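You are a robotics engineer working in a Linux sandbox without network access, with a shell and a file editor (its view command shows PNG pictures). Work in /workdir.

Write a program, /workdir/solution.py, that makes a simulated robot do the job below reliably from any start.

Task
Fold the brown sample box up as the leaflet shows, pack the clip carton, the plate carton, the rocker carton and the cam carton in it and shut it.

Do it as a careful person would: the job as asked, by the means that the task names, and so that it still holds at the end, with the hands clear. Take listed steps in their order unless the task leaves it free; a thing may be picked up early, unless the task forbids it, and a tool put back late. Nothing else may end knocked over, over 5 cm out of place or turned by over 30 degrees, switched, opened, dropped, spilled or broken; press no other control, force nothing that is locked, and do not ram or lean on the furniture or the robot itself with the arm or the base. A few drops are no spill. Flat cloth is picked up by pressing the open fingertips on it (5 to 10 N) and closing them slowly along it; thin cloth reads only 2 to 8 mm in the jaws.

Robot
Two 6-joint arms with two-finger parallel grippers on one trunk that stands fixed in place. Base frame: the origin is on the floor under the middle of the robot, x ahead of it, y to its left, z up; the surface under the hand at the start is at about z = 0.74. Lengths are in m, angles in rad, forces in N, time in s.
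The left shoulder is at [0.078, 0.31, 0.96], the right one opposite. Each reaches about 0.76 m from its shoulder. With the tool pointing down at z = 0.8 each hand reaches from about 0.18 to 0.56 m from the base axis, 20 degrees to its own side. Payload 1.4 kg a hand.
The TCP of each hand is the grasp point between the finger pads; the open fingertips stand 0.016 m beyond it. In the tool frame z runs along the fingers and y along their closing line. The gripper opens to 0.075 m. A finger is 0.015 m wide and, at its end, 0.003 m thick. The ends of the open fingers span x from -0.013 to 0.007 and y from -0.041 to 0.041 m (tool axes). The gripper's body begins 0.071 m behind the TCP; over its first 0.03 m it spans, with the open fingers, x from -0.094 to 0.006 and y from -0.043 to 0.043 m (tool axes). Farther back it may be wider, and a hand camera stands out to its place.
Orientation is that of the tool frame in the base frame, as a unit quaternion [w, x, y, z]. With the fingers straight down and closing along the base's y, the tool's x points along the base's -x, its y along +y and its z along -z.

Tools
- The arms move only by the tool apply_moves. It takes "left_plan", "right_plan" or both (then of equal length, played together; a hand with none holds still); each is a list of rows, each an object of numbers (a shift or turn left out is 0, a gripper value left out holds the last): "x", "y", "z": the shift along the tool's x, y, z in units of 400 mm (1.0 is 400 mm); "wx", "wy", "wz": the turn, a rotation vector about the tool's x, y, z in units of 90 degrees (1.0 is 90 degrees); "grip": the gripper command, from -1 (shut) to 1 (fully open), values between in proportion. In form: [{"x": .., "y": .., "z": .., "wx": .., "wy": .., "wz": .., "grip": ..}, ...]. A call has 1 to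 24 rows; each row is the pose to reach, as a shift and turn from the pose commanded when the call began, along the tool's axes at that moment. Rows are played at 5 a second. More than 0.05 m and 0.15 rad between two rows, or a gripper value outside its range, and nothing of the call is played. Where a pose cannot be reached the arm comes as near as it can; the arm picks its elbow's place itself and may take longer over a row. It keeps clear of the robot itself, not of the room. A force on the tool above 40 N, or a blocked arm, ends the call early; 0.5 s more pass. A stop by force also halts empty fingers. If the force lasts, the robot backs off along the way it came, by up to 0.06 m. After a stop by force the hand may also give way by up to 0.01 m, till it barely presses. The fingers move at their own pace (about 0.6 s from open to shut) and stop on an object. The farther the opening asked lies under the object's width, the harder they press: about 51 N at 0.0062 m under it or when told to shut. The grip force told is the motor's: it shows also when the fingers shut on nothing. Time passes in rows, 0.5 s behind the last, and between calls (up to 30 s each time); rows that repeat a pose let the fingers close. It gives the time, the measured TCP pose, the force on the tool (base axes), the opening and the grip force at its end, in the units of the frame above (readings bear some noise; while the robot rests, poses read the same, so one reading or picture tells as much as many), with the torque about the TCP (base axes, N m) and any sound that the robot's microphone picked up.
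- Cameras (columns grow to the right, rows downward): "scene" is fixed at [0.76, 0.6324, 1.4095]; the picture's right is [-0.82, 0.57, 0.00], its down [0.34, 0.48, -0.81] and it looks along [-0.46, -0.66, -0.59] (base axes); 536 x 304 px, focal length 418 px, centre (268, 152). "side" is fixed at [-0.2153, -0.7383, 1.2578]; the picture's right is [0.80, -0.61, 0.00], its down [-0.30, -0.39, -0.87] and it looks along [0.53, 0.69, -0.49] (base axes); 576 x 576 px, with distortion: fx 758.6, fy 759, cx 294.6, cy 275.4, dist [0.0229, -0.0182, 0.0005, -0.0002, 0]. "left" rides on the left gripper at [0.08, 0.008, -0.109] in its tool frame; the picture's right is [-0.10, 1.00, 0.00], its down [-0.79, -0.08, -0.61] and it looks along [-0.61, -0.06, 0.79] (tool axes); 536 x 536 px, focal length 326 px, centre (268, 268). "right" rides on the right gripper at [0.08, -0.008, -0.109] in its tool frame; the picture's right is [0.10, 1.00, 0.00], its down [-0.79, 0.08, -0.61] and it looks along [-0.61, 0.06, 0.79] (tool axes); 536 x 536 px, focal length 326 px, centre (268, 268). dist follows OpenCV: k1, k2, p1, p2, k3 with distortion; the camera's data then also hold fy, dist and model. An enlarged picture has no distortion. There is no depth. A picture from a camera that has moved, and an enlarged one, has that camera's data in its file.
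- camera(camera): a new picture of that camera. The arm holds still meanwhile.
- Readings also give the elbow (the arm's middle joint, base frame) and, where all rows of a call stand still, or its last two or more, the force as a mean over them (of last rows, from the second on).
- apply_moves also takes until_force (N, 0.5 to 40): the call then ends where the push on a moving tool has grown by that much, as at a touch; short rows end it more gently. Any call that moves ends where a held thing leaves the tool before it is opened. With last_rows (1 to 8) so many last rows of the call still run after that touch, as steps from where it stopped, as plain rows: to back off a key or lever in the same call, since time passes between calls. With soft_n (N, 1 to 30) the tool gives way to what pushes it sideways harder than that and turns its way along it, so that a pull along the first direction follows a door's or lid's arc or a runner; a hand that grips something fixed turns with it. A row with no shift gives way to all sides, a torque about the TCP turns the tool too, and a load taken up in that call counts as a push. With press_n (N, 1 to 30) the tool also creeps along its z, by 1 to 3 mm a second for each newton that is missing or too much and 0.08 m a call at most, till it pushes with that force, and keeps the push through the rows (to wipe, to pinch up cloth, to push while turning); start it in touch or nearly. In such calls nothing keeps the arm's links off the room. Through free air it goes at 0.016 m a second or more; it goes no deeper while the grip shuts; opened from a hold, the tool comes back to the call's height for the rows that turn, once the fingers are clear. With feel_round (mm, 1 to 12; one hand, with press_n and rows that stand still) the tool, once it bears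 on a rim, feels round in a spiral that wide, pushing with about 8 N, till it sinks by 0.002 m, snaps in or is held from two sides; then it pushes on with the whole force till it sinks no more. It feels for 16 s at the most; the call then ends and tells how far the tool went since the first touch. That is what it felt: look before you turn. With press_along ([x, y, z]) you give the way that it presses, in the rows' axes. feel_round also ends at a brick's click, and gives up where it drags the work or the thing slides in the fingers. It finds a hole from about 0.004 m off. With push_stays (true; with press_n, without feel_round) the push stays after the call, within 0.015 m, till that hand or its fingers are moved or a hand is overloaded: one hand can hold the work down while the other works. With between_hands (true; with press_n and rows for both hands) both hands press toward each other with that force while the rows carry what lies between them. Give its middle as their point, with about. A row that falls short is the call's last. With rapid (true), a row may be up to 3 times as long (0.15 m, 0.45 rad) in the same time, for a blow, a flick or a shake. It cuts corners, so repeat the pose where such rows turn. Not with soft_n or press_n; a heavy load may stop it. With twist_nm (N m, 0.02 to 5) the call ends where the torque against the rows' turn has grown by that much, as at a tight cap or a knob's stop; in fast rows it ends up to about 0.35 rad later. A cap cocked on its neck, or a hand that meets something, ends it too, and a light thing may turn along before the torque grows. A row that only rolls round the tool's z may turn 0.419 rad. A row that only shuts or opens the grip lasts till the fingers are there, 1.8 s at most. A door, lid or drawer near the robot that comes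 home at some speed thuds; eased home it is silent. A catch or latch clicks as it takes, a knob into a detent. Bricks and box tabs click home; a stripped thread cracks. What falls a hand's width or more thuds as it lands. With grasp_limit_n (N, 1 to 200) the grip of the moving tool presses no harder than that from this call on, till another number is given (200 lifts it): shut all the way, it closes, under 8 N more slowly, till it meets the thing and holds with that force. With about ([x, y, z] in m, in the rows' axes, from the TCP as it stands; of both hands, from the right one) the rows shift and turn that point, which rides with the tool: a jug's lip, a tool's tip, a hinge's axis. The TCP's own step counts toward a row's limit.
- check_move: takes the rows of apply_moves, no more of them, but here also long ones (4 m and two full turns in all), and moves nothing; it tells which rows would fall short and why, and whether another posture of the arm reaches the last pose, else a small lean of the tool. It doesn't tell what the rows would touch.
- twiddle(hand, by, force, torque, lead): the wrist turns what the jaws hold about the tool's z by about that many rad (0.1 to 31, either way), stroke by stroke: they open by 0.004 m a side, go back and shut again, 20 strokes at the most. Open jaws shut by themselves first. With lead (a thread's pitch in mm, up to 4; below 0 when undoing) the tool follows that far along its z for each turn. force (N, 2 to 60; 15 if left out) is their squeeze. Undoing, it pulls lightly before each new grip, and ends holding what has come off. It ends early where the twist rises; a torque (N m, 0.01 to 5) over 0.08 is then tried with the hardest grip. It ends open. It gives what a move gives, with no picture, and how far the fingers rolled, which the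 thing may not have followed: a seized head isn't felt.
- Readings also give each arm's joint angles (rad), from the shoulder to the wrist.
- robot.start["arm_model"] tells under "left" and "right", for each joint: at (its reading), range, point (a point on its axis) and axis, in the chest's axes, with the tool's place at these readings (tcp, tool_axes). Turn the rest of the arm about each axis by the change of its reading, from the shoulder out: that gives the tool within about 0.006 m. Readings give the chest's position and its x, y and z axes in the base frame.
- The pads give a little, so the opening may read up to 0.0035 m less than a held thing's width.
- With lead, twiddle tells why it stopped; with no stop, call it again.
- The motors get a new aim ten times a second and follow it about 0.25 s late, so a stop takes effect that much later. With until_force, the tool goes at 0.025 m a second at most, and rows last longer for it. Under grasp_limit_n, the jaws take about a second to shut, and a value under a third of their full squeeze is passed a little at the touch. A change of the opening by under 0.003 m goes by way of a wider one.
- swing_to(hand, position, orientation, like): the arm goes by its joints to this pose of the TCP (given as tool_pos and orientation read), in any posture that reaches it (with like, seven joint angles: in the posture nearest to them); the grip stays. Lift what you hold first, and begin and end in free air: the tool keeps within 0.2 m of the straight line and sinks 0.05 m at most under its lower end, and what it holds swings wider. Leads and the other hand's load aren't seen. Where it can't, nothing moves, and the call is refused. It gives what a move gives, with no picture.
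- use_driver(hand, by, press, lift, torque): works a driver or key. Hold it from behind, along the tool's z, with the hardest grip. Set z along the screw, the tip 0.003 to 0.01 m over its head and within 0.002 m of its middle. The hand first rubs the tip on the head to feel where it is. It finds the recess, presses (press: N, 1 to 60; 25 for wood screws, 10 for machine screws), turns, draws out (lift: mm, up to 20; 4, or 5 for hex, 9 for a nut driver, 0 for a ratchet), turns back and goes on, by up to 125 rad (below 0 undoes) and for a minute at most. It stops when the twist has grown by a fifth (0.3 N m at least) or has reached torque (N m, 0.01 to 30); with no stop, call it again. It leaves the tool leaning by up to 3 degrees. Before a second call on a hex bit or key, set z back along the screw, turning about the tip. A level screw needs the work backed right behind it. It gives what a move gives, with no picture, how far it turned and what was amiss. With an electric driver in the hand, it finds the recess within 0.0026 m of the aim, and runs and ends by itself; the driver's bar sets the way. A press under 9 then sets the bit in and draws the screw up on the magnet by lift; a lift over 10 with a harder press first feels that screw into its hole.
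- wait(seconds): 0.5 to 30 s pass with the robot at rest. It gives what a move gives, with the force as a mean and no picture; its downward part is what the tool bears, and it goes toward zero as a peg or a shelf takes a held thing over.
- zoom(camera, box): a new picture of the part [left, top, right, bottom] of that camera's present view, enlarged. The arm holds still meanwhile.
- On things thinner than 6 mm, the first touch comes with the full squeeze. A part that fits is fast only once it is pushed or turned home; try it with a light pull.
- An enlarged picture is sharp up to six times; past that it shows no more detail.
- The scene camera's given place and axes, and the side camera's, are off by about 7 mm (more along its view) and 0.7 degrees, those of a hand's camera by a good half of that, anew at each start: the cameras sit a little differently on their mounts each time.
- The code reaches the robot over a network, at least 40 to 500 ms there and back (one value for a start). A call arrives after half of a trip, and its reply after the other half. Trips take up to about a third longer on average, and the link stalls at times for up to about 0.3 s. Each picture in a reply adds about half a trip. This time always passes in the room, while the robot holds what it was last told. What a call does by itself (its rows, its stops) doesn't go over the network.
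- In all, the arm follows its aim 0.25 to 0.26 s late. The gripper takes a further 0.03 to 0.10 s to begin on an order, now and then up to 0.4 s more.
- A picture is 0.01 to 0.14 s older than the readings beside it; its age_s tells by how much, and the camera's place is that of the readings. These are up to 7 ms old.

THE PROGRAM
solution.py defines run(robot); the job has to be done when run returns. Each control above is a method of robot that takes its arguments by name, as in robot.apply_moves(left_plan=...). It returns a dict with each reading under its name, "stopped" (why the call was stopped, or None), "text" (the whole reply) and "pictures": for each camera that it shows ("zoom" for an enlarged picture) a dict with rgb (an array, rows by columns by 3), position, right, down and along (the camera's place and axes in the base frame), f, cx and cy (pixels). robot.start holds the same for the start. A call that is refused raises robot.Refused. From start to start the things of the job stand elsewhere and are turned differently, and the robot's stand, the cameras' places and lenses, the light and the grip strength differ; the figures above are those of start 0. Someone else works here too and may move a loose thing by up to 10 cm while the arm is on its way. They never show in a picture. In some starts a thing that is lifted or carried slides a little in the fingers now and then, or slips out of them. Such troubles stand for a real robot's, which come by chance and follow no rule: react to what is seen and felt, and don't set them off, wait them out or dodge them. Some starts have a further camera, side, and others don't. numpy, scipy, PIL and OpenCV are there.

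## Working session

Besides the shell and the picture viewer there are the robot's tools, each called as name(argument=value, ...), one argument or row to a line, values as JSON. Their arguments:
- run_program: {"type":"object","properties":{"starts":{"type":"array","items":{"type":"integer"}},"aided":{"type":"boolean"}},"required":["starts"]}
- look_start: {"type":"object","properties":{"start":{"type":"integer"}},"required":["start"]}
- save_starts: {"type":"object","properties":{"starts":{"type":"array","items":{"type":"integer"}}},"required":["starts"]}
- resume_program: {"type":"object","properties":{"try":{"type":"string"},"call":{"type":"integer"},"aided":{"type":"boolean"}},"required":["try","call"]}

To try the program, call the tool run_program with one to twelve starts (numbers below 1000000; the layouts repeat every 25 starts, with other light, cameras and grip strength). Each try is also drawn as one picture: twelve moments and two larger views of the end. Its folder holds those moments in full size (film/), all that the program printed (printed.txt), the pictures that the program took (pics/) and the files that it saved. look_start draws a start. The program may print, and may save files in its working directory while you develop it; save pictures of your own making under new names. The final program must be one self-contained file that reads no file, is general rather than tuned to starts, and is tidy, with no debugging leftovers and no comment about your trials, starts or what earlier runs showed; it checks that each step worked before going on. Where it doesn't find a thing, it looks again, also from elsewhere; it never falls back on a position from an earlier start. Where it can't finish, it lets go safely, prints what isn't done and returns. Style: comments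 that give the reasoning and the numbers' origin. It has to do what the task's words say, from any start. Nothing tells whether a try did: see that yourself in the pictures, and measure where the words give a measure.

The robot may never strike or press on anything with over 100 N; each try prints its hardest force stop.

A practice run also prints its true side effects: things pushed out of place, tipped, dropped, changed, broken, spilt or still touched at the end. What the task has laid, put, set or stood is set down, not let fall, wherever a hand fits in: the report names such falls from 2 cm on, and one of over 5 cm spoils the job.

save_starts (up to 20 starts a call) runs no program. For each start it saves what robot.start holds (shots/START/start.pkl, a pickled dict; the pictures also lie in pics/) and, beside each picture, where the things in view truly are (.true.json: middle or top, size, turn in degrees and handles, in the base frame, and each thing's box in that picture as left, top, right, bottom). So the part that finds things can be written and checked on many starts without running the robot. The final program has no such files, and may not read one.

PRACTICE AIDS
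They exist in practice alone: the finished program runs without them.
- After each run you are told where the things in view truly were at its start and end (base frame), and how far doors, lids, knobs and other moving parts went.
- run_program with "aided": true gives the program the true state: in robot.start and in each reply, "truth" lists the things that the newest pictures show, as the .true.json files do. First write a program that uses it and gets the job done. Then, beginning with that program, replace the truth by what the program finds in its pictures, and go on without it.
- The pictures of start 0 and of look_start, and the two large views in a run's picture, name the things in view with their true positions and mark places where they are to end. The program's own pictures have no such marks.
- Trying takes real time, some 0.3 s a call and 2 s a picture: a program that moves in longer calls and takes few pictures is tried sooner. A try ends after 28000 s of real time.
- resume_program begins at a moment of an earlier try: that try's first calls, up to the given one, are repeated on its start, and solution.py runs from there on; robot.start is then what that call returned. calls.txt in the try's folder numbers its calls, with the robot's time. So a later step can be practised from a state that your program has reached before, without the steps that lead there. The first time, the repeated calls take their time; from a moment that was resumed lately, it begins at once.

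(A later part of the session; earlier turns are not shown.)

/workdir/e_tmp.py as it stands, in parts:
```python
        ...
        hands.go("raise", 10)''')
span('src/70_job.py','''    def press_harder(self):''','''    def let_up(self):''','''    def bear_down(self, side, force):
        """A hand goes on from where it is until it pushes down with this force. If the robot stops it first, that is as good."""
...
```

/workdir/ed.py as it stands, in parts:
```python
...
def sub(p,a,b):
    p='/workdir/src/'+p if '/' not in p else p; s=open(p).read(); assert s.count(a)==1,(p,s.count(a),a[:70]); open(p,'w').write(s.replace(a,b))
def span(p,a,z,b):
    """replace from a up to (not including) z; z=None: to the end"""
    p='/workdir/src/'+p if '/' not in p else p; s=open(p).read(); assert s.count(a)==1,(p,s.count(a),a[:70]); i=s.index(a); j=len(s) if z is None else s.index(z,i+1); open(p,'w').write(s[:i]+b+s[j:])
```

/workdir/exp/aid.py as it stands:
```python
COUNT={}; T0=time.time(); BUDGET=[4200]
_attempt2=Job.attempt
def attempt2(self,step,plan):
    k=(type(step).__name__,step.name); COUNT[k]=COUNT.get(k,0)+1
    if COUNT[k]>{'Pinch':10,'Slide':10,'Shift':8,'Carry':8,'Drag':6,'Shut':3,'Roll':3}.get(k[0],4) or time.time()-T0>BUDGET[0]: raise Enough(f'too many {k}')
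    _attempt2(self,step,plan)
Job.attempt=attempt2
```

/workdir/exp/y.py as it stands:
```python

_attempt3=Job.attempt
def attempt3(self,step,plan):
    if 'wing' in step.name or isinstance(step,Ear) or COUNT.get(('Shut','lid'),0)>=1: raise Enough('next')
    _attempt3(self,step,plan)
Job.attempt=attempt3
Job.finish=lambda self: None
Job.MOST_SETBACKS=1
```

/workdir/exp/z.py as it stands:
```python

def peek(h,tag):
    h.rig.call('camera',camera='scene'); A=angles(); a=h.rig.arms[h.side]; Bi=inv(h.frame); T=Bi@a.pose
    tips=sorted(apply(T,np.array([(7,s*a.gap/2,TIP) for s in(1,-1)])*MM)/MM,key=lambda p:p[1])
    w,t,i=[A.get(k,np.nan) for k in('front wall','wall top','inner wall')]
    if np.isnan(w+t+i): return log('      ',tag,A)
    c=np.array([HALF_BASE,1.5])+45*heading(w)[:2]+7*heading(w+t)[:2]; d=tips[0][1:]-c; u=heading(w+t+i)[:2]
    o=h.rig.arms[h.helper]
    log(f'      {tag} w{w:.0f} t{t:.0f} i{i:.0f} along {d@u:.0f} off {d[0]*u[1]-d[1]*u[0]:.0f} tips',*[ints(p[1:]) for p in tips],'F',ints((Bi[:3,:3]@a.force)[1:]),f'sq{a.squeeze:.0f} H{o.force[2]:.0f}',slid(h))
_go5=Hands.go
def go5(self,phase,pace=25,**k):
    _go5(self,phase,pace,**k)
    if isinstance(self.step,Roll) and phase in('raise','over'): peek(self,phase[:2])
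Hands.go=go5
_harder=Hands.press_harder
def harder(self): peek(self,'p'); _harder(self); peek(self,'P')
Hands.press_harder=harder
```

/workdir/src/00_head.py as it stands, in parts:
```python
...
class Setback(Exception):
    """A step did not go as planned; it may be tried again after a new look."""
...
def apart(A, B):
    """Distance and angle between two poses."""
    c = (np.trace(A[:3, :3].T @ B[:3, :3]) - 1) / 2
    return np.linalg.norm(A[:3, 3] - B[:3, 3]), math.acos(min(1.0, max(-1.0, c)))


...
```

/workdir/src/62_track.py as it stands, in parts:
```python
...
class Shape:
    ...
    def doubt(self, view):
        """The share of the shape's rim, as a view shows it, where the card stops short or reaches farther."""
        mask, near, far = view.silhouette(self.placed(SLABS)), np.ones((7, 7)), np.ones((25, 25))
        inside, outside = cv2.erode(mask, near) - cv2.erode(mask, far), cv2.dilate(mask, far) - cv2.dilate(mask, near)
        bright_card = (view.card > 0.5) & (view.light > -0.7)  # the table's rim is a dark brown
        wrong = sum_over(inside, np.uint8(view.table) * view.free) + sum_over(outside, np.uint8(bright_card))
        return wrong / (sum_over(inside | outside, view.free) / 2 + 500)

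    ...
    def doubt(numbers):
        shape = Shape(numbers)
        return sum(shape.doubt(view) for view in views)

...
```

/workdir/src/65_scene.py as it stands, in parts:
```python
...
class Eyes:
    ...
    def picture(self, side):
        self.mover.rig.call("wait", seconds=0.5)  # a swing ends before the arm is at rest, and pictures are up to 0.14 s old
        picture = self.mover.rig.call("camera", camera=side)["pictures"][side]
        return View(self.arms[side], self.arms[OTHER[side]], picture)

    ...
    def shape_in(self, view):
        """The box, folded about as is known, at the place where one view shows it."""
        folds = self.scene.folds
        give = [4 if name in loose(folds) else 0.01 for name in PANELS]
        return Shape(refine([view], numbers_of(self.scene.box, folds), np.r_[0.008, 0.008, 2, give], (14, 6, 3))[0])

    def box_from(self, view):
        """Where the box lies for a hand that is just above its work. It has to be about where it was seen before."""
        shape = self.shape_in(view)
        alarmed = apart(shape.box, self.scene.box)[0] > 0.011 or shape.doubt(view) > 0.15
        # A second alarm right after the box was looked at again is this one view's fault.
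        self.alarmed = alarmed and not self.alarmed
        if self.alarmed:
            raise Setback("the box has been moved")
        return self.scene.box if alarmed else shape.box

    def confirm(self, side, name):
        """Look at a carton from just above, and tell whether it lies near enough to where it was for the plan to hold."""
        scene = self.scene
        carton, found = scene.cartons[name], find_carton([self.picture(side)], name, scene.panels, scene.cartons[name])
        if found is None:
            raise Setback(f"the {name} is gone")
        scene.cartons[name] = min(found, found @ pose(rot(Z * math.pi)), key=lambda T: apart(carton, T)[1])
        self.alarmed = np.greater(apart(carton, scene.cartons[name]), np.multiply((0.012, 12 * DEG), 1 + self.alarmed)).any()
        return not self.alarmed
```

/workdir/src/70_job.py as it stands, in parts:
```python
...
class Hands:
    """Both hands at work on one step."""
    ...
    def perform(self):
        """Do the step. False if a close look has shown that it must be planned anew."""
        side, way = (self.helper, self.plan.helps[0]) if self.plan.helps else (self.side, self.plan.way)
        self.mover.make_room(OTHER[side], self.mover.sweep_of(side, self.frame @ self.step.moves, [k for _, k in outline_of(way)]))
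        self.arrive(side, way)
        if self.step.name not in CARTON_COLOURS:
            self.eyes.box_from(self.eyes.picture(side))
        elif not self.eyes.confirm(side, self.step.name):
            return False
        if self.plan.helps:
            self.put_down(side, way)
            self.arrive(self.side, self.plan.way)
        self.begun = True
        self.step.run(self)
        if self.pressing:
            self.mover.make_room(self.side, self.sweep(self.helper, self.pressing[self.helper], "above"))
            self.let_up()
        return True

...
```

```bash
cd /workdir && python3 - <<'E'
from ed import *
span('exp/z.py','_harder=Hands.press_harder',None,'''_harder=Hands.bear_down
def harder(self,side,force):
    if side==self.side: peek(self,'p')
    _harder(self,side,force); peek(self,'P' if side==self.side else 'PP')
Hands.bear_down=harder
''')
span('src/65_scene.py','    def box_from(self, view):','    def confirm(','''    def check_box(self, side):
        """A hand that is just above its work has to see the box about where it was before."""
        view = self.picture(side)
        shape = self.shape_in(view)
        # A second alarm right after the box was looked at again would be this one view's fault.
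        self.alarmed = not self.alarmed and (apart(shape.box, self.scene.box)[0] > 0.011 or shape.doubt(view) > 0.15)
        if self.alarmed:
            raise Setback("the box has been moved")

''')
sub('src/70_job.py','self.eyes.box_from(self.eyes.picture(side))','self.eyes.check_box(side)')
E
grep -n 'box_from' src/*.py exp/dev.py exp/x.py exp/y.py exp/z.py exp/aid.py | cut -c1-260; cat t23.py | head -40; cat mk.sh; cat exp/dev.py | cut -c1-250
```

```text
src/50_steps.py:492:            hands.frame = pose(p=-slip_of(view, self.name, held)) @ hands.eyes.box_from(view)
"""dry run of the whole job's planning"""
from off import *
def describe(w):
    R=list(w.phases.values())[1][0].T; return f'cam {bearing(R[:,0]):.0f} lean {math.acos(-R[2,2]*.99999)/DEG:.0f}'
for run in sys.argv[1:]:
    run=[r for r in SURVEYS if r.endswith('start'+run)][0]
    job,views,D=loadcal(run); sc=job.scene; T=views[-1].truth; t0=time.time()
    sc.cartons={n:on_table(*T[n]['centre'][:2],T[n]['yaw']) for n in CARTON_COLOURS}
    sc.ground=Ground(views[:26],sc.box,folded(sc.box,FLAT)+[apply(c,CARTON_CORNERS) for c in sc.cartons.values()])
    out=[f'## {run} {place_of(sc.box).round(2)}']
    for i in range(50):
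        t=time.time()
        steps=agenda(sc.folds,job.slack)
        try: m=job.choose(steps) if steps else None
        except Setback as e: out.append('SETBACK '+str(e)); break
        if m is None: break
        step,plan=m; sc.folds.update(step.result); x=''
        if step.name=='box': sc.move_box(sc.box@step.moves[-1]); x='(%.2f %.2f %.0f)'%tuple(place_of(sc.box))
        elif step.name in sc.cartons: sc.cartons[step.name]=sc.box@step.target; x='IN' if step.name in sc.packed else '(%.2f %.2f)'%tuple(place_of(sc.cartons[step.name])[:2])
        n=type(step).__name__
        out.append(f"{n if n in('Slide','Shift','Drag','Roll','Shut','LiftLid') else ''}{'' if n in('Slide','Shift','Roll','Shut','LiftLid') else step.name[:4] if 'carton' in step.name else ''.join(w[0] for w in step.name.split())}{x}:{plan.side[0]}{plan.room/MM:.0f}"+(f'[{time.time()-t:.0f}s]' if time.time()-t>3 else ''))
    print(*out,f'total {time.time()-t0:.0f}s',flush=True)
#!/bin/bash
cat "$@" > /workdir/solution.py && python3 -m py_compile /workdir/solution.py
import pickle,time,traceback
TXT=open('texts.txt','w'); LOG=open('log.txt','w'); PK=open('shots.pkl','wb')
np.set_printoptions(precision=3,suppress=True,linewidth=200)
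def log(*a):
    print(' '.join(map(str,a)).replace("'",'').replace('right ','R').replace('left ','L').replace('np.float64','').replace(' carton','').replace('. ',' ').replace('.]',']'),file=LOG); LOG.flush()
TRUTH={}; NOW=[0]; CALLS=[0]; TAG=['']; JOB=[]
_call=Rig.call
def take(r):
    NOW[0]=r.get('time',NOW[0])
    for t in r.get('truth',[]): TRUTH[t['name'].replace('brown sample box','').strip()]=dict(t,t=NOW[0])
def dump(**d): pickle.dump(d,PK); PK.flush()
def state(): s=JOB[0].scene; return dict(box=s.box,folds=dict(s.folds),cartons=dict(s.cartons))
def call(self,name,**a):
    try: r=_call(self,name,**a)
    except Setback as e: log('  REFUSED',e,a.get('hand'),*[x.q.round(2) for x in self.arms.values()],np.round(a.get('like',0),2)); raise
    CALLS[0]+=1; take(r)
    print(CALLS[0],name,r['text'],file=TXT,flush=True)
    for l in r['text'].split('\n'):
        if not l.startswith(('left_','right_','time','chest','taken','left joints','right joints','stops so')) and 'times; it has' not in l: log('  NOTE',l[:160])
    if r.get('pictures') and a['camera'] in SIDES:
        dump(kind='shot',cam=a['camera'],pic=r['pictures'][a['camera']],read={h:(x.q,x.gap) for h,x in self.arms.items()},truth=dict(TRUTH),t=NOW[0],tag=TAG[0],call=CALLS[0],**state())
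    return r
Rig.call=call
def angles(age=0): return {k:v['now'] for k,v in TRUTH.items() if 'now' in v and v['t']>=NOW[0]-age}
def true_box():
    b=TRUTH['']; return on_table(*b['centre'][:2],b['yaw']-180)
SEEN={}
def changes(A,SEEN=SEEN,tol=2.5):
    d={k:round(v) for k,v in A.items() if abs(v-SEEN.get(k,0))>tol}; SEEN.update(d); return d
FIXED={}
def zoom(job,cam,at=(0,0,30),size=0.35):
    rig=job.mover.rig
    if cam not in FIXED: FIXED[cam]=rig.call('camera',camera=cam)['pictures'][cam]
    c=FIXED[cam]; p=apply(job.scene.box,np.array(at)*MM)
    d=np.array([c['right'],c['down'],c['along']])@(p-c['position']); u,v=c['cx']+c['f']*d[0]/d[2],c['cy']+c['f']*d[1]/d[2]
    H,W=c['rgb'].shape[:2]; b=min(H/2,c['f']*size/2/d[2]); a=b*W/H
    u=np.clip(u,a,W-a); v=np.clip(v,b,H-b)
    rig.call('zoom',camera=cam,box=[int(u-a),int(v-b),int(u+a),int(v+b)])
FILM={}; PHASE=['']
def ints(v): return ','.join(str(int(round(x))) for x in v)
def state_of(h,side,k):
    arm=h.rig.arms[side]; Bi=inv(h.frame)
    return f'err {ints((apply(Bi@arm.pose,k.at)-apply(k.T,k.at))/MM)} gap {arm.gap:.0f}/{k.gap:.0f} sq {arm.squeeze:.0f} F {ints(Bi[:3,:3]@arm.force)}'
def slid(h):
    if '' not in TRUTH or TRUTH['']['t']<NOW[0]: return ''
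    d=place_of(inv(h.frame)@GAUGE[0]@true_box())*(1e3,1e3,1); return 'box '+ints(d) if abs(d).max()>2.5 else ''
_go=Hands.go
def go(self,phase,*a,**k):
    PHASE[0]=phase; _go(self,phase,*a,**k); more=''
    f=FILM.get(type(self.step).__name__+'.'+phase)
    if f: zoom(JOB[0],*f); more=changes(angles(),PHASE_SEEN,1.5); more=f'{more} {slid(self)}'
    log(f'    {phase}:',state_of(self,self.side,self.plan.way.phases[phase][-1]),more)
Hands.go=go; PHASE_SEEN={}
def describe(w):
    R=list(w.phases.values())[1][0].T; return f'cam {bearing(R[:,0]):.0f} lean {math.acos(-R[2,2]*.99999)/DEG:.0f}>{bearing(-R[:,2]):.0f} x{R[0,3]/MM:.0f}'
def pl(T): return ints(place_of(T)*(1000,1000,1))
_attempt=Job.attempt; _perform=Hands.perform
def perform(self):
    PHASE[0]='approach'
    try: r=_perform(self)
    except Setback as e: log('  SETBACK',PHASE[0],str(e)[:90]); raise
    if not r: log('  REPLAN')
    return r
Hands.perform=perform
def attempt(self,step,plan):
    to=self.scene.box@step.moves[-1] if step.name=='box' else self.scene.box@step.target if hasattr(step,'target') else None
    log(f'#{CALLS[0]} {type(step).__name__} {step.name} {plan.side[0]}{plan.room/MM:.0f}',describe(plan.way),'|',*map(describe,plan.helps),'' if to is None else 'to '+pl(to))
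    dump(kind='step',type=type(step).__name__,name=step.name,result=step.result,call=CALLS[0],**state()); TAG[0]=step.name
    _attempt(self,step,plan); s=self.scene
    log('  =>',pl(s.cartons[step.name]) if step.name in s.cartons else pl(s.box),changes(s.folds),extra(self))
def extra(job):
    if '' not in TRUTH: return ''
    s=job.scene; d=(place_of(s.box)-place_of(GAUGE[0]@true_box()))*(1e3,1e3,1); d[2]=wrap(d[2]); A=angles(12)
    bad={k:round(v) for k,v in A.items() if abs(v-s.folds[k])>4.5 and k not in hidden(s.folds)}
    return (f'OFF {ints(d)} ' if TRUTH['']['t']>NOW[0]-12 and (np.hypot(*d[:2])>5.5 or abs(d[2])>1.5) else '')+(f'TRUE {bad}' if bad else '')
Job.attempt=attempt
_bearings=Eyes.get_bearings
def bearings(self):
    _bearings(self); dump(kind='cal',errors={h:a.errors for h,a in self.arms.items()},ground=vars(self.scene.ground),**state()); log('box',pl(self.scene.box),{n:pl(c) for n,c in self.scene.cartons.items()})
    if '' in TRUTH: GAUGE[0]=pose(p=self.scene.box[:3,3]-true_box()[:3,3])
Eyes.get_bearings=bearings; GAUGE=[np.eye(4)]
_run=run; _init=Job.__init__; _print=print; _work=Job.work; _fit=fit_shape
def init(self,robot): _init(self,robot); JOB.append(self)
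Job.__init__=init
def work(self):
    try: _work(self)
    except Setback as e: log('WORK',e); raise
Job.work=work
def fit_shape(views,guesses,unsure):
    n,left=_fit(views,guesses,unsure); log(f'    look {len(views)}:',[round(Shape(n).doubt(v),2) for v in views],(left[:3]*(1e3,1e3,1)).round(1),[(round(n[3+i]),round(left[3+i],1)) for i in map(list(PANELS).index,unsure[:3])]); return n,left
EXTRA=[0]
class Enough(Exception): pass
def run(robot):
    if not all(h in robot.start.get('pictures',{}) for h in SIDES):
        pics={}
        for h in SIDES: r=robot.camera(camera=h); pics[h]=r['pictures'][h]
        robot.start.update(robot.wait(seconds=0.5)); robot.start['pictures']=pics; EXTRA[0]=3
    take(robot.start); dump(kind='start',start=robot.start); t=time.time()
    try: _run(robot)
    except Enough as e: log('GAVE UP',e)
    except Exception: log(traceback.format_exc())
    log(f'end {NOW[0]:.0f}s real {time.time()-t:.0f}s calls {CALLS[0]}')
```

```bash
cd /workdir && cp old/src_v10/65_scene.py src/65_scene.py && sed -i 's/self.eyes.check_box(side)/self.eyes.box_from(self.eyes.picture(side))/' src/70_job.py && (python3 t23.py 12 18 > v/a.txt 2>&1 & python3 t23.py 16 22 > v/b.txt 2>&1; wait; cat v/a.txt v/b.txt | cut -c1-900)
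```

```text
## 054_start12 [ 0.26  0.24 -0.57] plat(0.53 0.39):l30[16s] Slide(0.38 0.12 10):l40 rs:l33 rs:l37 rs:l41 rs:l49 ls:l20 ls:l24 ls:l16 ls:l22 lbe:r19 rbe:r25 lfe:l15 rfe:l29 iw:l54 Shift(0.32 -0.03 -50):r33[27s] Roll:l12 Shift(0.44 0.12 -20):l44[9s] rlw:r41 rlw:r47 rlw:r48 llw:r24 llw:r28 llw:r33 lf:r24 lf:r28 lf:r36 Shift(0.40 0.06 20):l43[8s] LiftLid:r22 clipIN:l13 platIN:l24 cam IN:l40 rockIN:l22 Shut:r25 total 82s
## 054_start18 [  0.27  -0.16 -73.06] rock(0.50 0.24):l32[16s] cam (0.24 -0.50):r18 Slide(0.34 -0.09 -60):l20 rs:r30 rs:r34 rs:r36 rs:r46 ls:r19 ls:r22 ls:r25 ls:r32 clip(0.59 0.24):l21[46s] Shift(0.38 0.03 -20):r37 lbe:r21 rbe:r19 lfe:l24 rfe:l31 iw:l38 Shift(0.36 -0.06 -40):r41[18s] Roll:l15 plat(0.59 0.15):l12[8s] Shift(0.48 0.06 -40):l40 rlw:r38 rlw:r45 rlw:r48 llw:r21 llw:r25 llw:r25 lf:r27 lf:r33 lf:r38 Shift(0.32 -0.03 -10):l28[10s] LiftLid:r10 platIN:l27 rockIN:l28 cam IN:r17 clip(0.39 0.12):l14 clipIN:l23 Shut:r8 total 118s
## 054_start16 [  0.31  -0.09 -59.99] plat(0.48 0.22):l21[8s] cam (0.24 -0.50):r10 Slide(0.40 -0.00 -60):l33 rs:r30 rs:r32 rs:r32 rs:r35 ls:r20 ls:r18 ls:r18 ls:r28 Shift(0.38 0.03 -20):l46[26s] lbe:r15 rbe:r20 lfe:l24 rfe:l23 iw:l33 Shift(0.32 -0.03 -50):r38[14s] Roll:l12 Shift(0.52 0.09 -50):l30[5s] rlw:r36 rlw:r40 rlw:r47 llw:r21 llw:r25 llw:r26 lf:r35 lf:l29 lf:l30 Shift(0.40 -0.06 -40):l42[9s] LiftLid:r18 platIN:l29 clipIN:l22 cam IN:r15 Dragrock(0.47 0.09):r19 rockIN:l24 Shift(0.36 -0.00 -0):r47[3s] Shut:r12 total 89s
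## 053_start22 [  0.26  -0.2  -36.51] rock(0.51 0.27):l22[5s] cam (0.26 -0.50):r13 Slide(0.36 -0.00 -20):l25 rs:r12 rs:r14 rs:r18 rs:r36 ls:r19 ls:r19 ls:r20 ls:r28 lbe:r24 rbe:r13 lfe:l25 plat(0.56 0.10):l28[14s] Shift(0.40 0.06 -20):l31 rfe:l31 iw:l31 Shift(0.36 -0.03 -30):l36[9s] Roll:l15 plat(0.51 0.18):l22[5s] Shift(0.43 0.07 -30):l41 plat(0.29 -0.32):l13 Shift(0.46 0.12 -30):l46 rlw:r28 rlw:r37 rlw:r43 llw:r21 llw:r25 llw:r26 lf:r28 lf:r32 lf:r36 Shift(0.38 -0.00 -30):l44[8s] LiftLid:r20 clipIN:r10 rockIN:l18 platIN:r8 cam IN:r13 Shift(0.34 -0.03 -0):r32[4s] Shut:r11 total 66s
```

```bash
cd /workdir && sed -i "s/'Pinch':10,'Slide':10,'Shift':8,'Carry':8,'Drag':6,'Shut':3,'Roll':3/'Pinch':14,'Slide':12,'Shift':14,'Carry':10,'Drag':8,'Shut':4,'Roll':4/; s/get(k\[0\],4)/get(k[0],5)/" exp/aid.py && ./mk.sh src/*.py exp/dev.py exp/aid.py exp/x.py exp/z.py
```

```text
(no output)
```

run_program(
  starts=[253,254,256,258,260,261,262,264,266,268,271,274],
  aided=true,
)

```text
start 253: the program ran to its end; ended at 1832 s after 1163 calls; force stops 1, the hardest at 40 N; side effects: none; picture: runs/077_start253/film.png
truly, at the start (base frame, m): brown sample box middle [0.295, -0.117, 0.741], turned 119.0 degrees; clip carton middle [0.612, -0.006, 0.75], turned 136.0 degrees; brown sample box inside top [0.294, -0.118, 0.743], turned 119.0 degrees; plate carton middle [0.389, 0.11, 0.75], turned -55.0 degrees; rocker carton middle [0.489, 0.144, 0.75], turned 148.0 degrees; cam carton middle [0.522, 0.076, 0.75], turned 50.0 degrees; brown sample box front wall middle [0.382, -0.069, 0.741], turned to -0.0 degrees (shut 90.0, open 0.0); brown sample box left side middle [0.343, -0.204, 0.741], turned to 0.0 degrees (shut 90.0, open 0.0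); brown sample box wall top middle [0.405, -0.057, 0.741], turned to -0.0 degrees (shut 90.0, open 0.0); brown sample box right side middle [0.247, -0.03, 0.741], turned to 0.0 degrees (shut 90.0, open 0.0); brown sample box back wall middle [0.208, -0.164, 0.741], turned to -0.0 degrees (shut 90.0, open 0.0); brown sample box left front ear middle [0.432, -0.155, 0.741], turned to -0.0 degrees (shut 90.0, open 0.0); brown sample box inner wall middle [0.427, -0.044, 0.741], turned to 0.0 degrees (shut 90.0, open 0.0); brown sample box right front ear middle [0.337, 0.019, 0.741], turned to -0.0 degrees (shut 90.0, open 0.0); brown sample box left back ear middle [0.256, -0.251, 0.741], turned to 0.0 degrees (shut 90.0, open 0.0); brown sample box right back ear middle [0.161, -0.077, 0.741], turned to 0.0 degrees (shut 90.0, open 0.0)
truly, at the end (base frame, m): brown sample box middle [0.4, 0.086, 0.741], turned -153.0 degrees; clip carton middle [0.415, 0.122, 0.753], turned -153.0 degrees; brown sample box inside top [0.401, 0.085, 0.743], turned -153.0 degrees; plate carton middle [0.449, 0.072, 0.753], turned 28.0 degrees; rocker carton middle [0.387, 0.044, 0.753], turned -152.0 degrees; cam carton middle [0.365, 0.094, 0.753], turned 28.0 degrees; leaflet middle [0.449, -0.391, 0.873], turned -138.0 degrees; brown sample box wall top middle [0.366, 0.151, 0.787], turned to 81.9 degrees (shut 90.0, open 0.0); brown sample box left front ear middle [0.409, 0.173, 0.764], turned to 89.6 degrees (shut 90.0, open 0.0); brown sample box front wall middle [0.365, 0.154, 0.764], turned to 89.4 degrees (shut 90.0, open 0.0); brown sample box inner wall middle [0.368, 0.148, 0.765], turned to 97.1 degrees (shut 90.0, open 0.0); brown sample box lid flap middle [0.37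, 0.144, 0.764], turned to 86.1 degrees (shut 90.0, open 0.0); brown sample box right front ear middle [0.323, 0.129, 0.764], turned to 89.6 degrees (shut 90.0, open 0.0); brown sample box lid middle [0.403, 0.08, 0.784], turned to 93.7 degrees (shut 90.0, open 0.0); brown sample box left side middle [0.468, 0.121, 0.764], turned to 89.4 degrees (shut 90.0, open 0.0); brown sample box left lid wing middle [0.466, 0.115, 0.767], turned to 90.7 degrees (shut 90.0, open 0.0)
truly, parts that move: brown sample box front wall turns from 90 (shut) to 0 (open) degrees: -0 at the start, -0.1 to 92.8 on the way, 89.4 at the end; brown sample box left side turns from 90 (shut) to 0 (open) degrees: 0 at the start, 0 to 129.4 on the way, 89.4 at the end; brown sample box wall top turns from 90 (shut) to 0 (open) degrees: -0 at the start, -0.1 to 97.5 on the way, 81.9 at the end; brown sample box right side turns from 90 (shut) to 0 (open) degrees: 0 at the start, 0 to 134.4 on the way, 89.4 at the end; brown sample box back wall turns from 90 (shut) to 0 (open) degrees: -0 at the start, -0.4 to 88 on the way, 88 at the end; brown sample box left front ear turns from 90 (shut) to 0 (open) degrees: -0 at the start, -0.3 to 160.5 on the way, 89.6 at the end; brown sample box inner wall turns from 90 (shut) to 0 (open) degrees: 0 at the start, -0.8 to 106.1 on the way, 97.1 at the end; brown sample box right front ear turns from 90 (shut) to 0 (open) degrees: -0 at the start, -0.2 to 167 on the way, 89.6 at the end
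Setback at the left side: stopped in row 3 (right hand): the force on the tool passed its limit at 40 N (the readings are from after the stop); the commanded pose is now the measured one
The box is folded, packed and shut.

start 254: the program ran to its end; ended at 1674 s after 1043 calls; force stops 2, the hardest at 40 N; side effects: none; picture: runs/077_start254/film.png
truly, at the start (base frame, m): brown sample box middle [0.409, -0.086, 0.741], turned 156.0 degrees; clip carton middle [0.741, -0.04, 0.75], turned 171.0 degrees; brown sample box inside top [0.409, -0.088, 0.743], turned 156.0 degrees; plate carton middle [0.606, 0.015, 0.75], turned 131.0 degrees; rocker carton middle [0.612, -0.086, 0.75], turned -23.0 degrees; cam carton middle [0.654, 0.162, 0.75], turned -26.0 degrees; brown sample box right front ear middle [0.361, 0.047, 0.741], turned to -0.0 degrees (shut 90.0, open 0.0); brown sample box right back ear middle [0.279, -0.135, 0.741], turned to 0.0 degrees (shut 90.0, open 0.0); brown sample box back wall middle [0.369, -0.177, 0.741], turned to -0.0 degrees (shut 90.0, open 0.0); brown sample box right lid wing middle [0.247, -0.228, 0.741], turned to 0.0 degrees (shut 90.0, open 0.0); brown sample box lid middle [0.33, -0.262, 0.741], turned to 0.0 degrees (shut 90.0, open 0.0); brown sample box right side middle [0.319, -0.045, 0.741], turned to 0.0 degrees (shut 90.0, open 0.0); brown sample box inner wall middle [0.472, 0.051, 0.741], turned to 0.0 degrees (shut 90.0, open 0.0); brown sample box wall top middle [0.461, 0.028, 0.741], turned to -0.0 degrees (shut 90.0, open 0.0); brown sample box front wall middle [0.45, 0.004, 0.741], turned to -0.0 degrees (shut 90.0, open 0.0); brown sample box left back ear middle [0.459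, -0.217, 0.741], turned to 0.0 degrees (shut 90.0, open 0.0)
truly, at the end (base frame, m): brown sample box middle [0.403, -0.063, 0.741], turned 163.0 degrees; clip carton middle [0.442, -0.046, 0.753], turned 163.0 degrees; brown sample box inside top [0.402, -0.064, 0.743], turned 163.0 degrees; plate carton middle [0.361, -0.085, 0.753], turned -17.0 degrees; rocker carton middle [0.377, -0.03, 0.753], turned -18.0 degrees; cam carton middle [0.429, -0.102, 0.753], turned -18.0 degrees; leaflet middle [0.596, -0.346, 0.873], turned -137.0 degrees; brown sample box back wall middle [0.38, -0.136, 0.764], turned to 88.4 degrees (shut 90.0, open 0.0); brown sample box left back ear middle [0.43, -0.147, 0.764], turned to 91.2 degrees (shut 90.0, open 0.0); brown sample box right back ear middle [0.332, -0.118, 0.764], turned to 89.6 degrees (shut 90.0, open 0.0); brown sample box lid middle [0.401, -0.069, 0.785], turned to 93.1 degrees (shut 90.0, open 0.0); brown sample box left lid wing middle [0.471, -0.088, 0.767], turned to 89.9 degrees (shut 90.0, open 0.0); brown sample box right lid wing middle [0.333, -0.045, 0.767], turned to 91.2 degrees (shut 90.0, open 0.0); brown sample box left side middle [0.476, -0.085, 0.764], turned to 89.4 degrees (shut 90.0, open 0.0); brown sample box right side middle [0.33, -0.04, 0.764], turned to 89.4 degrees (shut 90.0, open 0.0); brown sample box right front ear middle [0.379, 0.022, 0.764], turned to 89.6 degrees (shut 90.0, open 0.0)
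truly, parts that move: brown sample box right front ear turns from 90 (shut) to 0 (open) degrees: -0 at the start, -0.5 to 166 on the way, 89.6 at the end; brown sample box right back ear turns from 90 (shut) to 0 (open) degrees: 0 at the start, -0.3 to 172 on the way, 89.6 at the end; brown sample box back wall turns from 90 (shut) to 0 (open) degrees: -0 at the start, -0.3 to 88.4 on the way, 88.4 at the end; brown sample box right lid wing turns from 90 (shut) to 0 (open) degrees: 0 at the start, 0 to 117.1 on the way, 91.2 at the end; brown sample box lid turns from 90 (shut) to 0 (open) degrees: 0 at the start, -1.1 to 93.1 on the way, 93.1 at the end; brown sample box right side turns from 90 (shut) to 0 (open) degrees: 0 at the start, 0 to 131.9 on the way, 89.4 at the end; brown sample box inner wall turns from 90 (shut) to 0 (open) degrees: 0 at the start, 0 to 112.1 on the way, 94.1 at the end; brown sample box wall top turns from 90 (shut) to 0 (open) degrees: -0 at the start, -0.2 to 85.3 on the way, 84.9 at the end
Setback at the right side: stopped in row 6 (right hand): the force on the tool passed its limit at 40 N (the readings are from after the stop); the commanded pose is now the measured one
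Setback at the left side: stopped in row 17 (right hand): the force on the tool passed its limit at 40 N (the readings are from after the stop); the commanded pose is now the measured one
Setback at the clip carton: the clip carton is not in the jaws
The box is folded, packed and shut.

start 256: the program ran to its end; ended at 1585 s after 990 calls; force stops 0; side effects: none; picture: runs/077_start256/film.png
truly, at the start (base frame, m): brown sample box middle [0.474, -0.226, 0.741], turned 176.0 degrees; clip carton middle [0.486, 0.207, 0.75], turned -140.0 degrees; brown sample box inside top [0.473, -0.228, 0.743], turned 176.0 degrees; plate carton middle [0.382, 0.039, 0.75], turned 161.0 degrees; rocker carton middle [0.537, 0.082, 0.75], turned 108.0 degrees; cam carton middle [0.512, 0.0, 0.75], turned -116.0 degrees; cap nut middle [0.365, 0.41, 0.748], turned -90.0 degrees; brown sample box right front ear middle [0.383, -0.117, 0.741], turned to -0.0 degrees (shut 90.0, open 0.0); brown sample box right side middle [0.375, -0.219, 0.741], turned to 0.0 degrees (shut 90.0, open 0.0); cap nut middle [0.365, 0.35, 0.748], turned -90.0 degrees; lamp lens middle [0.43, 0.41, 0.746], turned -90.0 degrees; module grid middle [0.37, 0.58, 0.744], turned -89.0 degrees; dimmer knob middle [0.43, 0.35, 0.747], turned -90.0 degrees; brown sample box right back ear middle [0.367, -0.317, 0.741], turned to 0.0 degrees (shut 90.0, open 0.0); brown sample box front wall middle [0.481, -0.127, 0.741], turned to -0.0 degrees (shut 90.0, open 0.0); brown sample box wall top middle [0.483, -0.101, 0.741], turned to -0.0 degrees (shut 90.0, open 0.0)
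truly, at the end (base frame, m): brown sample box middle [0.339, -0.084, 0.741], turned -159.0 degrees; clip carton middle [0.297, -0.068, 0.753], turned 21.0 degrees; brown sample box inside top [0.34, -0.085, 0.743], turned -159.0 degrees; plate carton middle [0.386, -0.104, 0.753], turned -161.0 degrees; rocker carton middle [0.319, -0.121, 0.753], turned 21.0 degrees; cam carton middle [0.356, -0.053, 0.753], turned -158.0 degrees; cap nut middle [0.365, 0.35, 0.748], turned -90.0 degrees; cap nut middle [0.365, 0.41, 0.748], turned -90.0 degrees; dimmer knob middle [0.43, 0.35, 0.747], turned -90.0 degrees; lamp lens middle [0.43, 0.41, 0.746], turned -90.0 degrees; brown sample box right back ear middle [0.317, -0.171, 0.764], turned to 89.6 degrees (shut 90.0, open 0.0); rocker middle [0.505, 0.359, 0.747], turned -94.0 degrees; rocker middle [0.505, 0.415, 0.747], turned -87.0 degrees; rocker middle [0.505, 0.303, 0.747], turned -84.0 degrees; brown sample box back wall middle [0.367, -0.156, 0.764], turned to 87.3 degrees (shut 90.0, open 0.0); module grid middle [0.37, 0.58, 0.744], turned -89.0 degrees
truly, parts that move: brown sample box right front ear turns from 90 (shut) to 0 (open) degrees: -0 at the start, -0.1 to 159.3 on the way, 89.6 at the end; brown sample box right side turns from 90 (shut) to 0 (open) degrees: 0 at the start, 0 to 132.6 on the way, 89.3 at the end; brown sample box right back ear turns from 90 (shut) to 0 (open) degrees: 0 at the start, -0.1 to 172 on the way, 89.6 at the end; brown sample box front wall turns from 90 (shut) to 0 (open) degrees: -0 at the start, -0.2 to 90.7 on the way, 89.3 at the end; brown sample box wall top turns from 90 (shut) to 0 (open) degrees: -0 at the start, -0.1 to 91.6 on the way, 89 at the end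; brown sample box inner wall turns from 90 (shut) to 0 (open) degrees: 0 at the start, 0 to 111.8 on the way, 90.1 at the end; brown sample box left front ear turns from 90 (shut) to 0 (open) degrees: -0 at the start, -0 to 157.6 on the way, 89.6 at the end; brown sample box back wall turns from 90 (shut) to 0 (open) degrees: -0 at the start, -0.4 to 87.3 on the way, 87.3 at the end
Setback at the front wall: the fingers did not get to their place (over)
The box is folded, packed and shut.

start 258: the program ran to its end; ended at 1961 s after 1045 calls; force stops 1, the hardest at 40 N; side effects: none; picture: runs/077_start258/film.png
truly, at the start (base frame, m): brown sample box middle [0.444, -0.187, 0.741], turned 164.0 degrees; clip carton middle [0.335, 0.229, 0.75], turned -11.0 degrees; brown sample box inside top [0.444, -0.188, 0.743], turned 164.0 degrees; plate carton middle [0.541, 0.131, 0.75], turned 107.0 degrees; rocker carton middle [0.372, 0.135, 0.75], turned 18.0 degrees; cam carton middle [0.5, 0.032, 0.75], turned -20.0 degrees; brown sample box right side middle [0.349, -0.16, 0.741], turned to 0.0 degrees (shut 90.0, open 0.0); module grid middle [0.37, 0.58, 0.744], turned -89.0 degrees; brown sample box right front ear middle [0.376, -0.062, 0.741], turned to -0.0 degrees (shut 90.0, open 0.0); cap nut middle [0.365, 0.41, 0.748], turned -90.0 degrees; brown sample box right back ear middle [0.322, -0.255, 0.741], turned to 0.0 degrees (shut 90.0, open 0.0); lamp lens middle [0.43, 0.41, 0.746], turned -90.0 degrees; back box middle [0.485, 0.58, 0.774], turned -90.0 degrees; brown sample box front wall middle [0.471, -0.091, 0.741], turned to -0.0 degrees (shut 90.0, open 0.0); cap nut middle [0.365, 0.35, 0.748], turned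 -90.0 degrees; brown sample box wall top middle [0.478, -0.066, 0.741], turned to -0.0 degrees (shut 90.0, open 0.0)
truly, at the end (base frame, m): brown sample box middle [0.395, -0.185, 0.741], turned -160.0 degrees; clip carton middle [0.357, -0.178, 0.753], turned -160.0 degrees; brown sample box inside top [0.396, -0.186, 0.743], turned -160.0 degrees; plate carton middle [0.42, -0.15, 0.753], turned 20.0 degrees; rocker carton middle [0.437, -0.204, 0.753], turned 21.0 degrees; cam carton middle [0.377, -0.227, 0.753], turned 20.0 degrees; cap nut middle [0.365, 0.35, 0.748], turned -90.0 degrees; cap nut middle [0.365, 0.41, 0.748], turned -90.0 degrees; brown sample box right back ear middle [0.372, -0.271, 0.764], turned to 89.4 degrees (shut 90.0, open 0.0); dimmer knob middle [0.43, 0.35, 0.747], turned -90.0 degrees; lamp lens middle [0.43, 0.41, 0.746], turned -90.0 degrees; brown sample box back wall middle [0.421, -0.258, 0.764], turned to 87.3 degrees (shut 90.0, open 0.0); brown sample box right lid wing middle [0.329, -0.213, 0.767], turned to 90.2 degrees (shut 90.0, open 0.0); brown sample box right side middle [0.323, -0.21, 0.764], turned to 89.5 degrees (shut 90.0, open 0.0); brown sample box lid middle [0.397, -0.191, 0.785], turned to 94.2 degrees (shut 90.0, open 0.0); brown sample box left back ear middle [0.468, -0.237, 0.764], turned to 89.4 degrees (shut 90.0, open 0.0)
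truly, parts that move: brown sample box right side turns from 90 (shut) to 0 (open) degrees: 0 at the start, 0 to 134.1 on the way, 89.5 at the end; brown sample box right front ear turns from 90 (shut) to 0 (open) degrees: -0 at the start, -0.1 to 163.1 on the way, 89.6 at the end; brown sample box right back ear turns from 90 (shut) to 0 (open) degrees: 0 at the start, -0.2 to 172 on the way, 89.4 at the end; brown sample box front wall turns from 90 (shut) to 0 (open) degrees: -0 at the start, -0.1 to 91.8 on the way, 89.3 at the end; brown sample box wall top turns from 90 (shut) to 0 (open) degrees: -0 at the start, -0.1 to 88.5 on the way, 87.1 at the end; brown sample box back wall turns from 90 (shut) to 0 (open) degrees: -0 at the start, -0.4 to 87.3 on the way, 87.3 at the end; brown sample box left back ear turns from 90 (shut) to 0 (open) degrees: 0 at the start, -0.1 to 172 on the way, 89.4 at the end; brown sample box left side turns from 90 (shut) to 0 (open) degrees: 0 at the start, 0 to 132.5 on the way, 89.7 at the end
Setback at the right side: stopped in row 3 (right hand): the force on the tool passed its limit at 40 N (the readings are from after the stop); the commanded pose is now the measured one
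Setback at the clip carton: the fingers did not get to their place (down)
The box is folded, packed and shut.

start 260: the program ran to its end; ended at 1459 s after 821 calls; force stops 1, the hardest at 40 N; side effects: none; picture: runs/077_start260/film.png
truly, at the start (base frame, m): brown sample box middle [0.292, -0.084, 0.741], turned 133.0 degrees; clip carton middle [0.547, 0.169, 0.75], turned -62.0 degrees; brown sample box inside top [0.291, -0.086, 0.743], turned 133.0 degrees; plate carton middle [0.689, 0.069, 0.75], turned -47.0 degrees; rocker carton middle [0.417, 0.129, 0.75], turned -44.0 degrees; cam carton middle [0.523, -0.07, 0.75], turned -24.0 degrees; brown sample box left side middle [0.36, -0.157, 0.741], turned to 0.0 degrees (shut 90.0, open 0.0); brown sample box back wall middle [0.219, -0.152, 0.741], turned to -0.0 degrees (shut 90.0, open 0.0); brown sample box front wall middle [0.365, -0.017, 0.741], turned to -0.0 degrees (shut 90.0, open 0.0); brown sample box left back ear middle [0.287, -0.224, 0.741], turned to 0.0 degrees (shut 90.0, open 0.0); brown sample box left front ear middle [0.434, -0.088, 0.741], turned to -0.0 degrees (shut 90.0, open 0.0); brown sample box right side middle [0.225, -0.012, 0.741], turned to 0.0 degrees (shut 90.0, open 0.0); brown sample box right front ear middle [0.3, 0.057, 0.741], turned to -0.0 degrees (shut 90.0, open 0.0); brown sample box wall top middle [0.384, 0.001, 0.741], turned to -0.0 degrees (shut 90.0, open 0.0); brown sample box right back ear middle [0.153, -0.079, 0.741], turned to 0.0 degrees (shut 90.0, open 0.0); brown sample box inner wall middle [0.403, 0.018, 0.741], turned to 0.0 degrees (shut 90.0, open 0.0)
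truly, at the end (base frame, m): brown sample box middle [0.306, -0.122, 0.741], turned 124.0 degrees; clip carton middle [0.565, 0.311, 0.75], turned 1.0 degrees; brown sample box inside top [0.304, -0.123, 0.743], turned 124.0 degrees; plate carton middle [0.689, 0.069, 0.75], turned -47.0 degrees; rocker carton middle [0.566, 0.234, 0.75], turned -1.0 degrees; cam carton middle [0.54, -0.084, 0.75], turned -35.0 degrees; leaflet middle [0.471, -0.34, 0.873], turned -134.0 degrees; brown sample box left back ear middle [0.276, -0.209, 0.768], turned to 91.3 degrees (shut 90.0, open 0.0); brown sample box left lid wing middle [0.192, -0.306, 0.742], turned to 1.4 degrees (shut 90.0, open 0.0); brown sample box left side middle [0.35, -0.189, 0.764], turned to 80.5 degrees (shut 90.0, open 0.0); brown sample box back wall middle [0.223, -0.178, 0.741], turned to -0.0 degrees (shut 90.0, open 0.0); brown sample box lid middle [0.145, -0.23, 0.741], turned to 0.0 degrees (shut 90.0, open 0.0); brown sample box left front ear middle [0.397, -0.123, 0.768], turned to 85.1 degrees (shut 90.0, open 0.0); brown sample box right back ear middle [0.214, -0.116, 0.768], turned to 92.1 degrees (shut 90.0, open 0.0); brown sample box inner wall middle [0.378, -0.074, 0.791], turned to 72.1 degrees (shut 90.0, open 0.0); brown sample box wall top middle [0.394, -0.063, 0.779], turned to 35.0 degrees (shut 90.0, open 0.0)
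truly, parts that move: brown sample box left side turns from 90 (shut) to 0 (open) degrees: 0 at the start, 0 to 132.3 on the way, 80.5 at the end; brown sample box back wall turns from 90 (shut) to 0 (open) degrees: -0 at the start, -0.6 to 1.9 on the way, -0 at the end; brown sample box front wall turns from 90 (shut) to 0 (open) degrees: -0 at the start, -0.1 to 95.4 on the way, 48.4 at the end; brown sample box left back ear turns from 90 (shut) to 0 (open) degrees: 0 at the start, -0.2 to 172 on the way, 91.3 at the end; brown sample box left front ear turns from 90 (shut) to 0 (open) degrees: -0 at the start, -0.2 to 167 on the way, 85.1 at the end; brown sample box right side turns from 90 (shut) to 0 (open) degrees: 0 at the start, 0 to 134.6 on the way, 79.1 at the end; brown sample box right front ear turns from 90 (shut) to 0 (open) degrees: -0 at the start, -0.5 to 166 on the way, 85.1 at the end; brown sample box wall top turns from 90 (shut) to 0 (open) degrees: -0 at the start, -0.2 to 69.2 on the way, 35 at the end
Setback at the right side: stopped in row 3 (right hand): the force on the tool passed its limit at 40 N (the readings are from after the stop); the commanded pose is now the measured one
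Setback at the front wall: the fingers did not get to their place (over)
Setback at the front wall: the front wall is not in the jaws
Not done: the clip carton is not packed; the plate carton is not packed; the rocker carton is not packed; the cam carton is not packed; the front wall is not folded home; the right lid wing is not folded home; the left lid wing is not folded home; the lid flap is not folded home; the back wall is not folded home; the lid is not folded home

start 261: the program ran to its end; ended at 1561 s after 899 calls; force stops 0; side effects: none; picture: runs/077_start261/film.png
truly, at the start (base frame, m): brown sample box middle [0.326, -0.135, 0.741], turned 179.0 degrees; clip carton middle [0.424, 0.205, 0.75], turned -6.0 degrees; brown sample box inside top [0.326, -0.136, 0.743], turned 179.0 degrees; plate carton middle [0.568, 0.138, 0.75], turned 155.0 degrees; rocker carton middle [0.296, 0.133, 0.75], turned -175.0 degrees; cam carton middle [0.393, 0.101, 0.75], turned -72.0 degrees; brown sample box right front ear middle [0.228, -0.032, 0.741], turned to -0.0 degrees (shut 90.0, open 0.0); brown sample box front wall middle [0.327, -0.035, 0.741], turned to -0.0 degrees (shut 90.0, open 0.0); brown sample box wall top middle [0.328, -0.01, 0.741], turned to -0.0 degrees (shut 90.0, open 0.0); brown sample box right side middle [0.227, -0.134, 0.741], turned to 0.0 degrees (shut 90.0, open 0.0); brown sample box inner wall middle [0.328, 0.016, 0.741], turned to 0.0 degrees (shut 90.0, open 0.0); rocker middle [0.405, 0.303, 0.747], turned -84.0 degrees; brown sample box left front ear middle [0.426, -0.034, 0.741], turned to -0.0 degrees (shut 90.0, open 0.0); dimmer knob middle [0.33, 0.35, 0.747], turned -90.0 degrees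; brown sample box left side middle [0.425, -0.136, 0.741], turned to 0.0 degrees (shut 90.0, open 0.0); cap nut middle [0.265, 0.35, 0.748], turned -90.0 degrees
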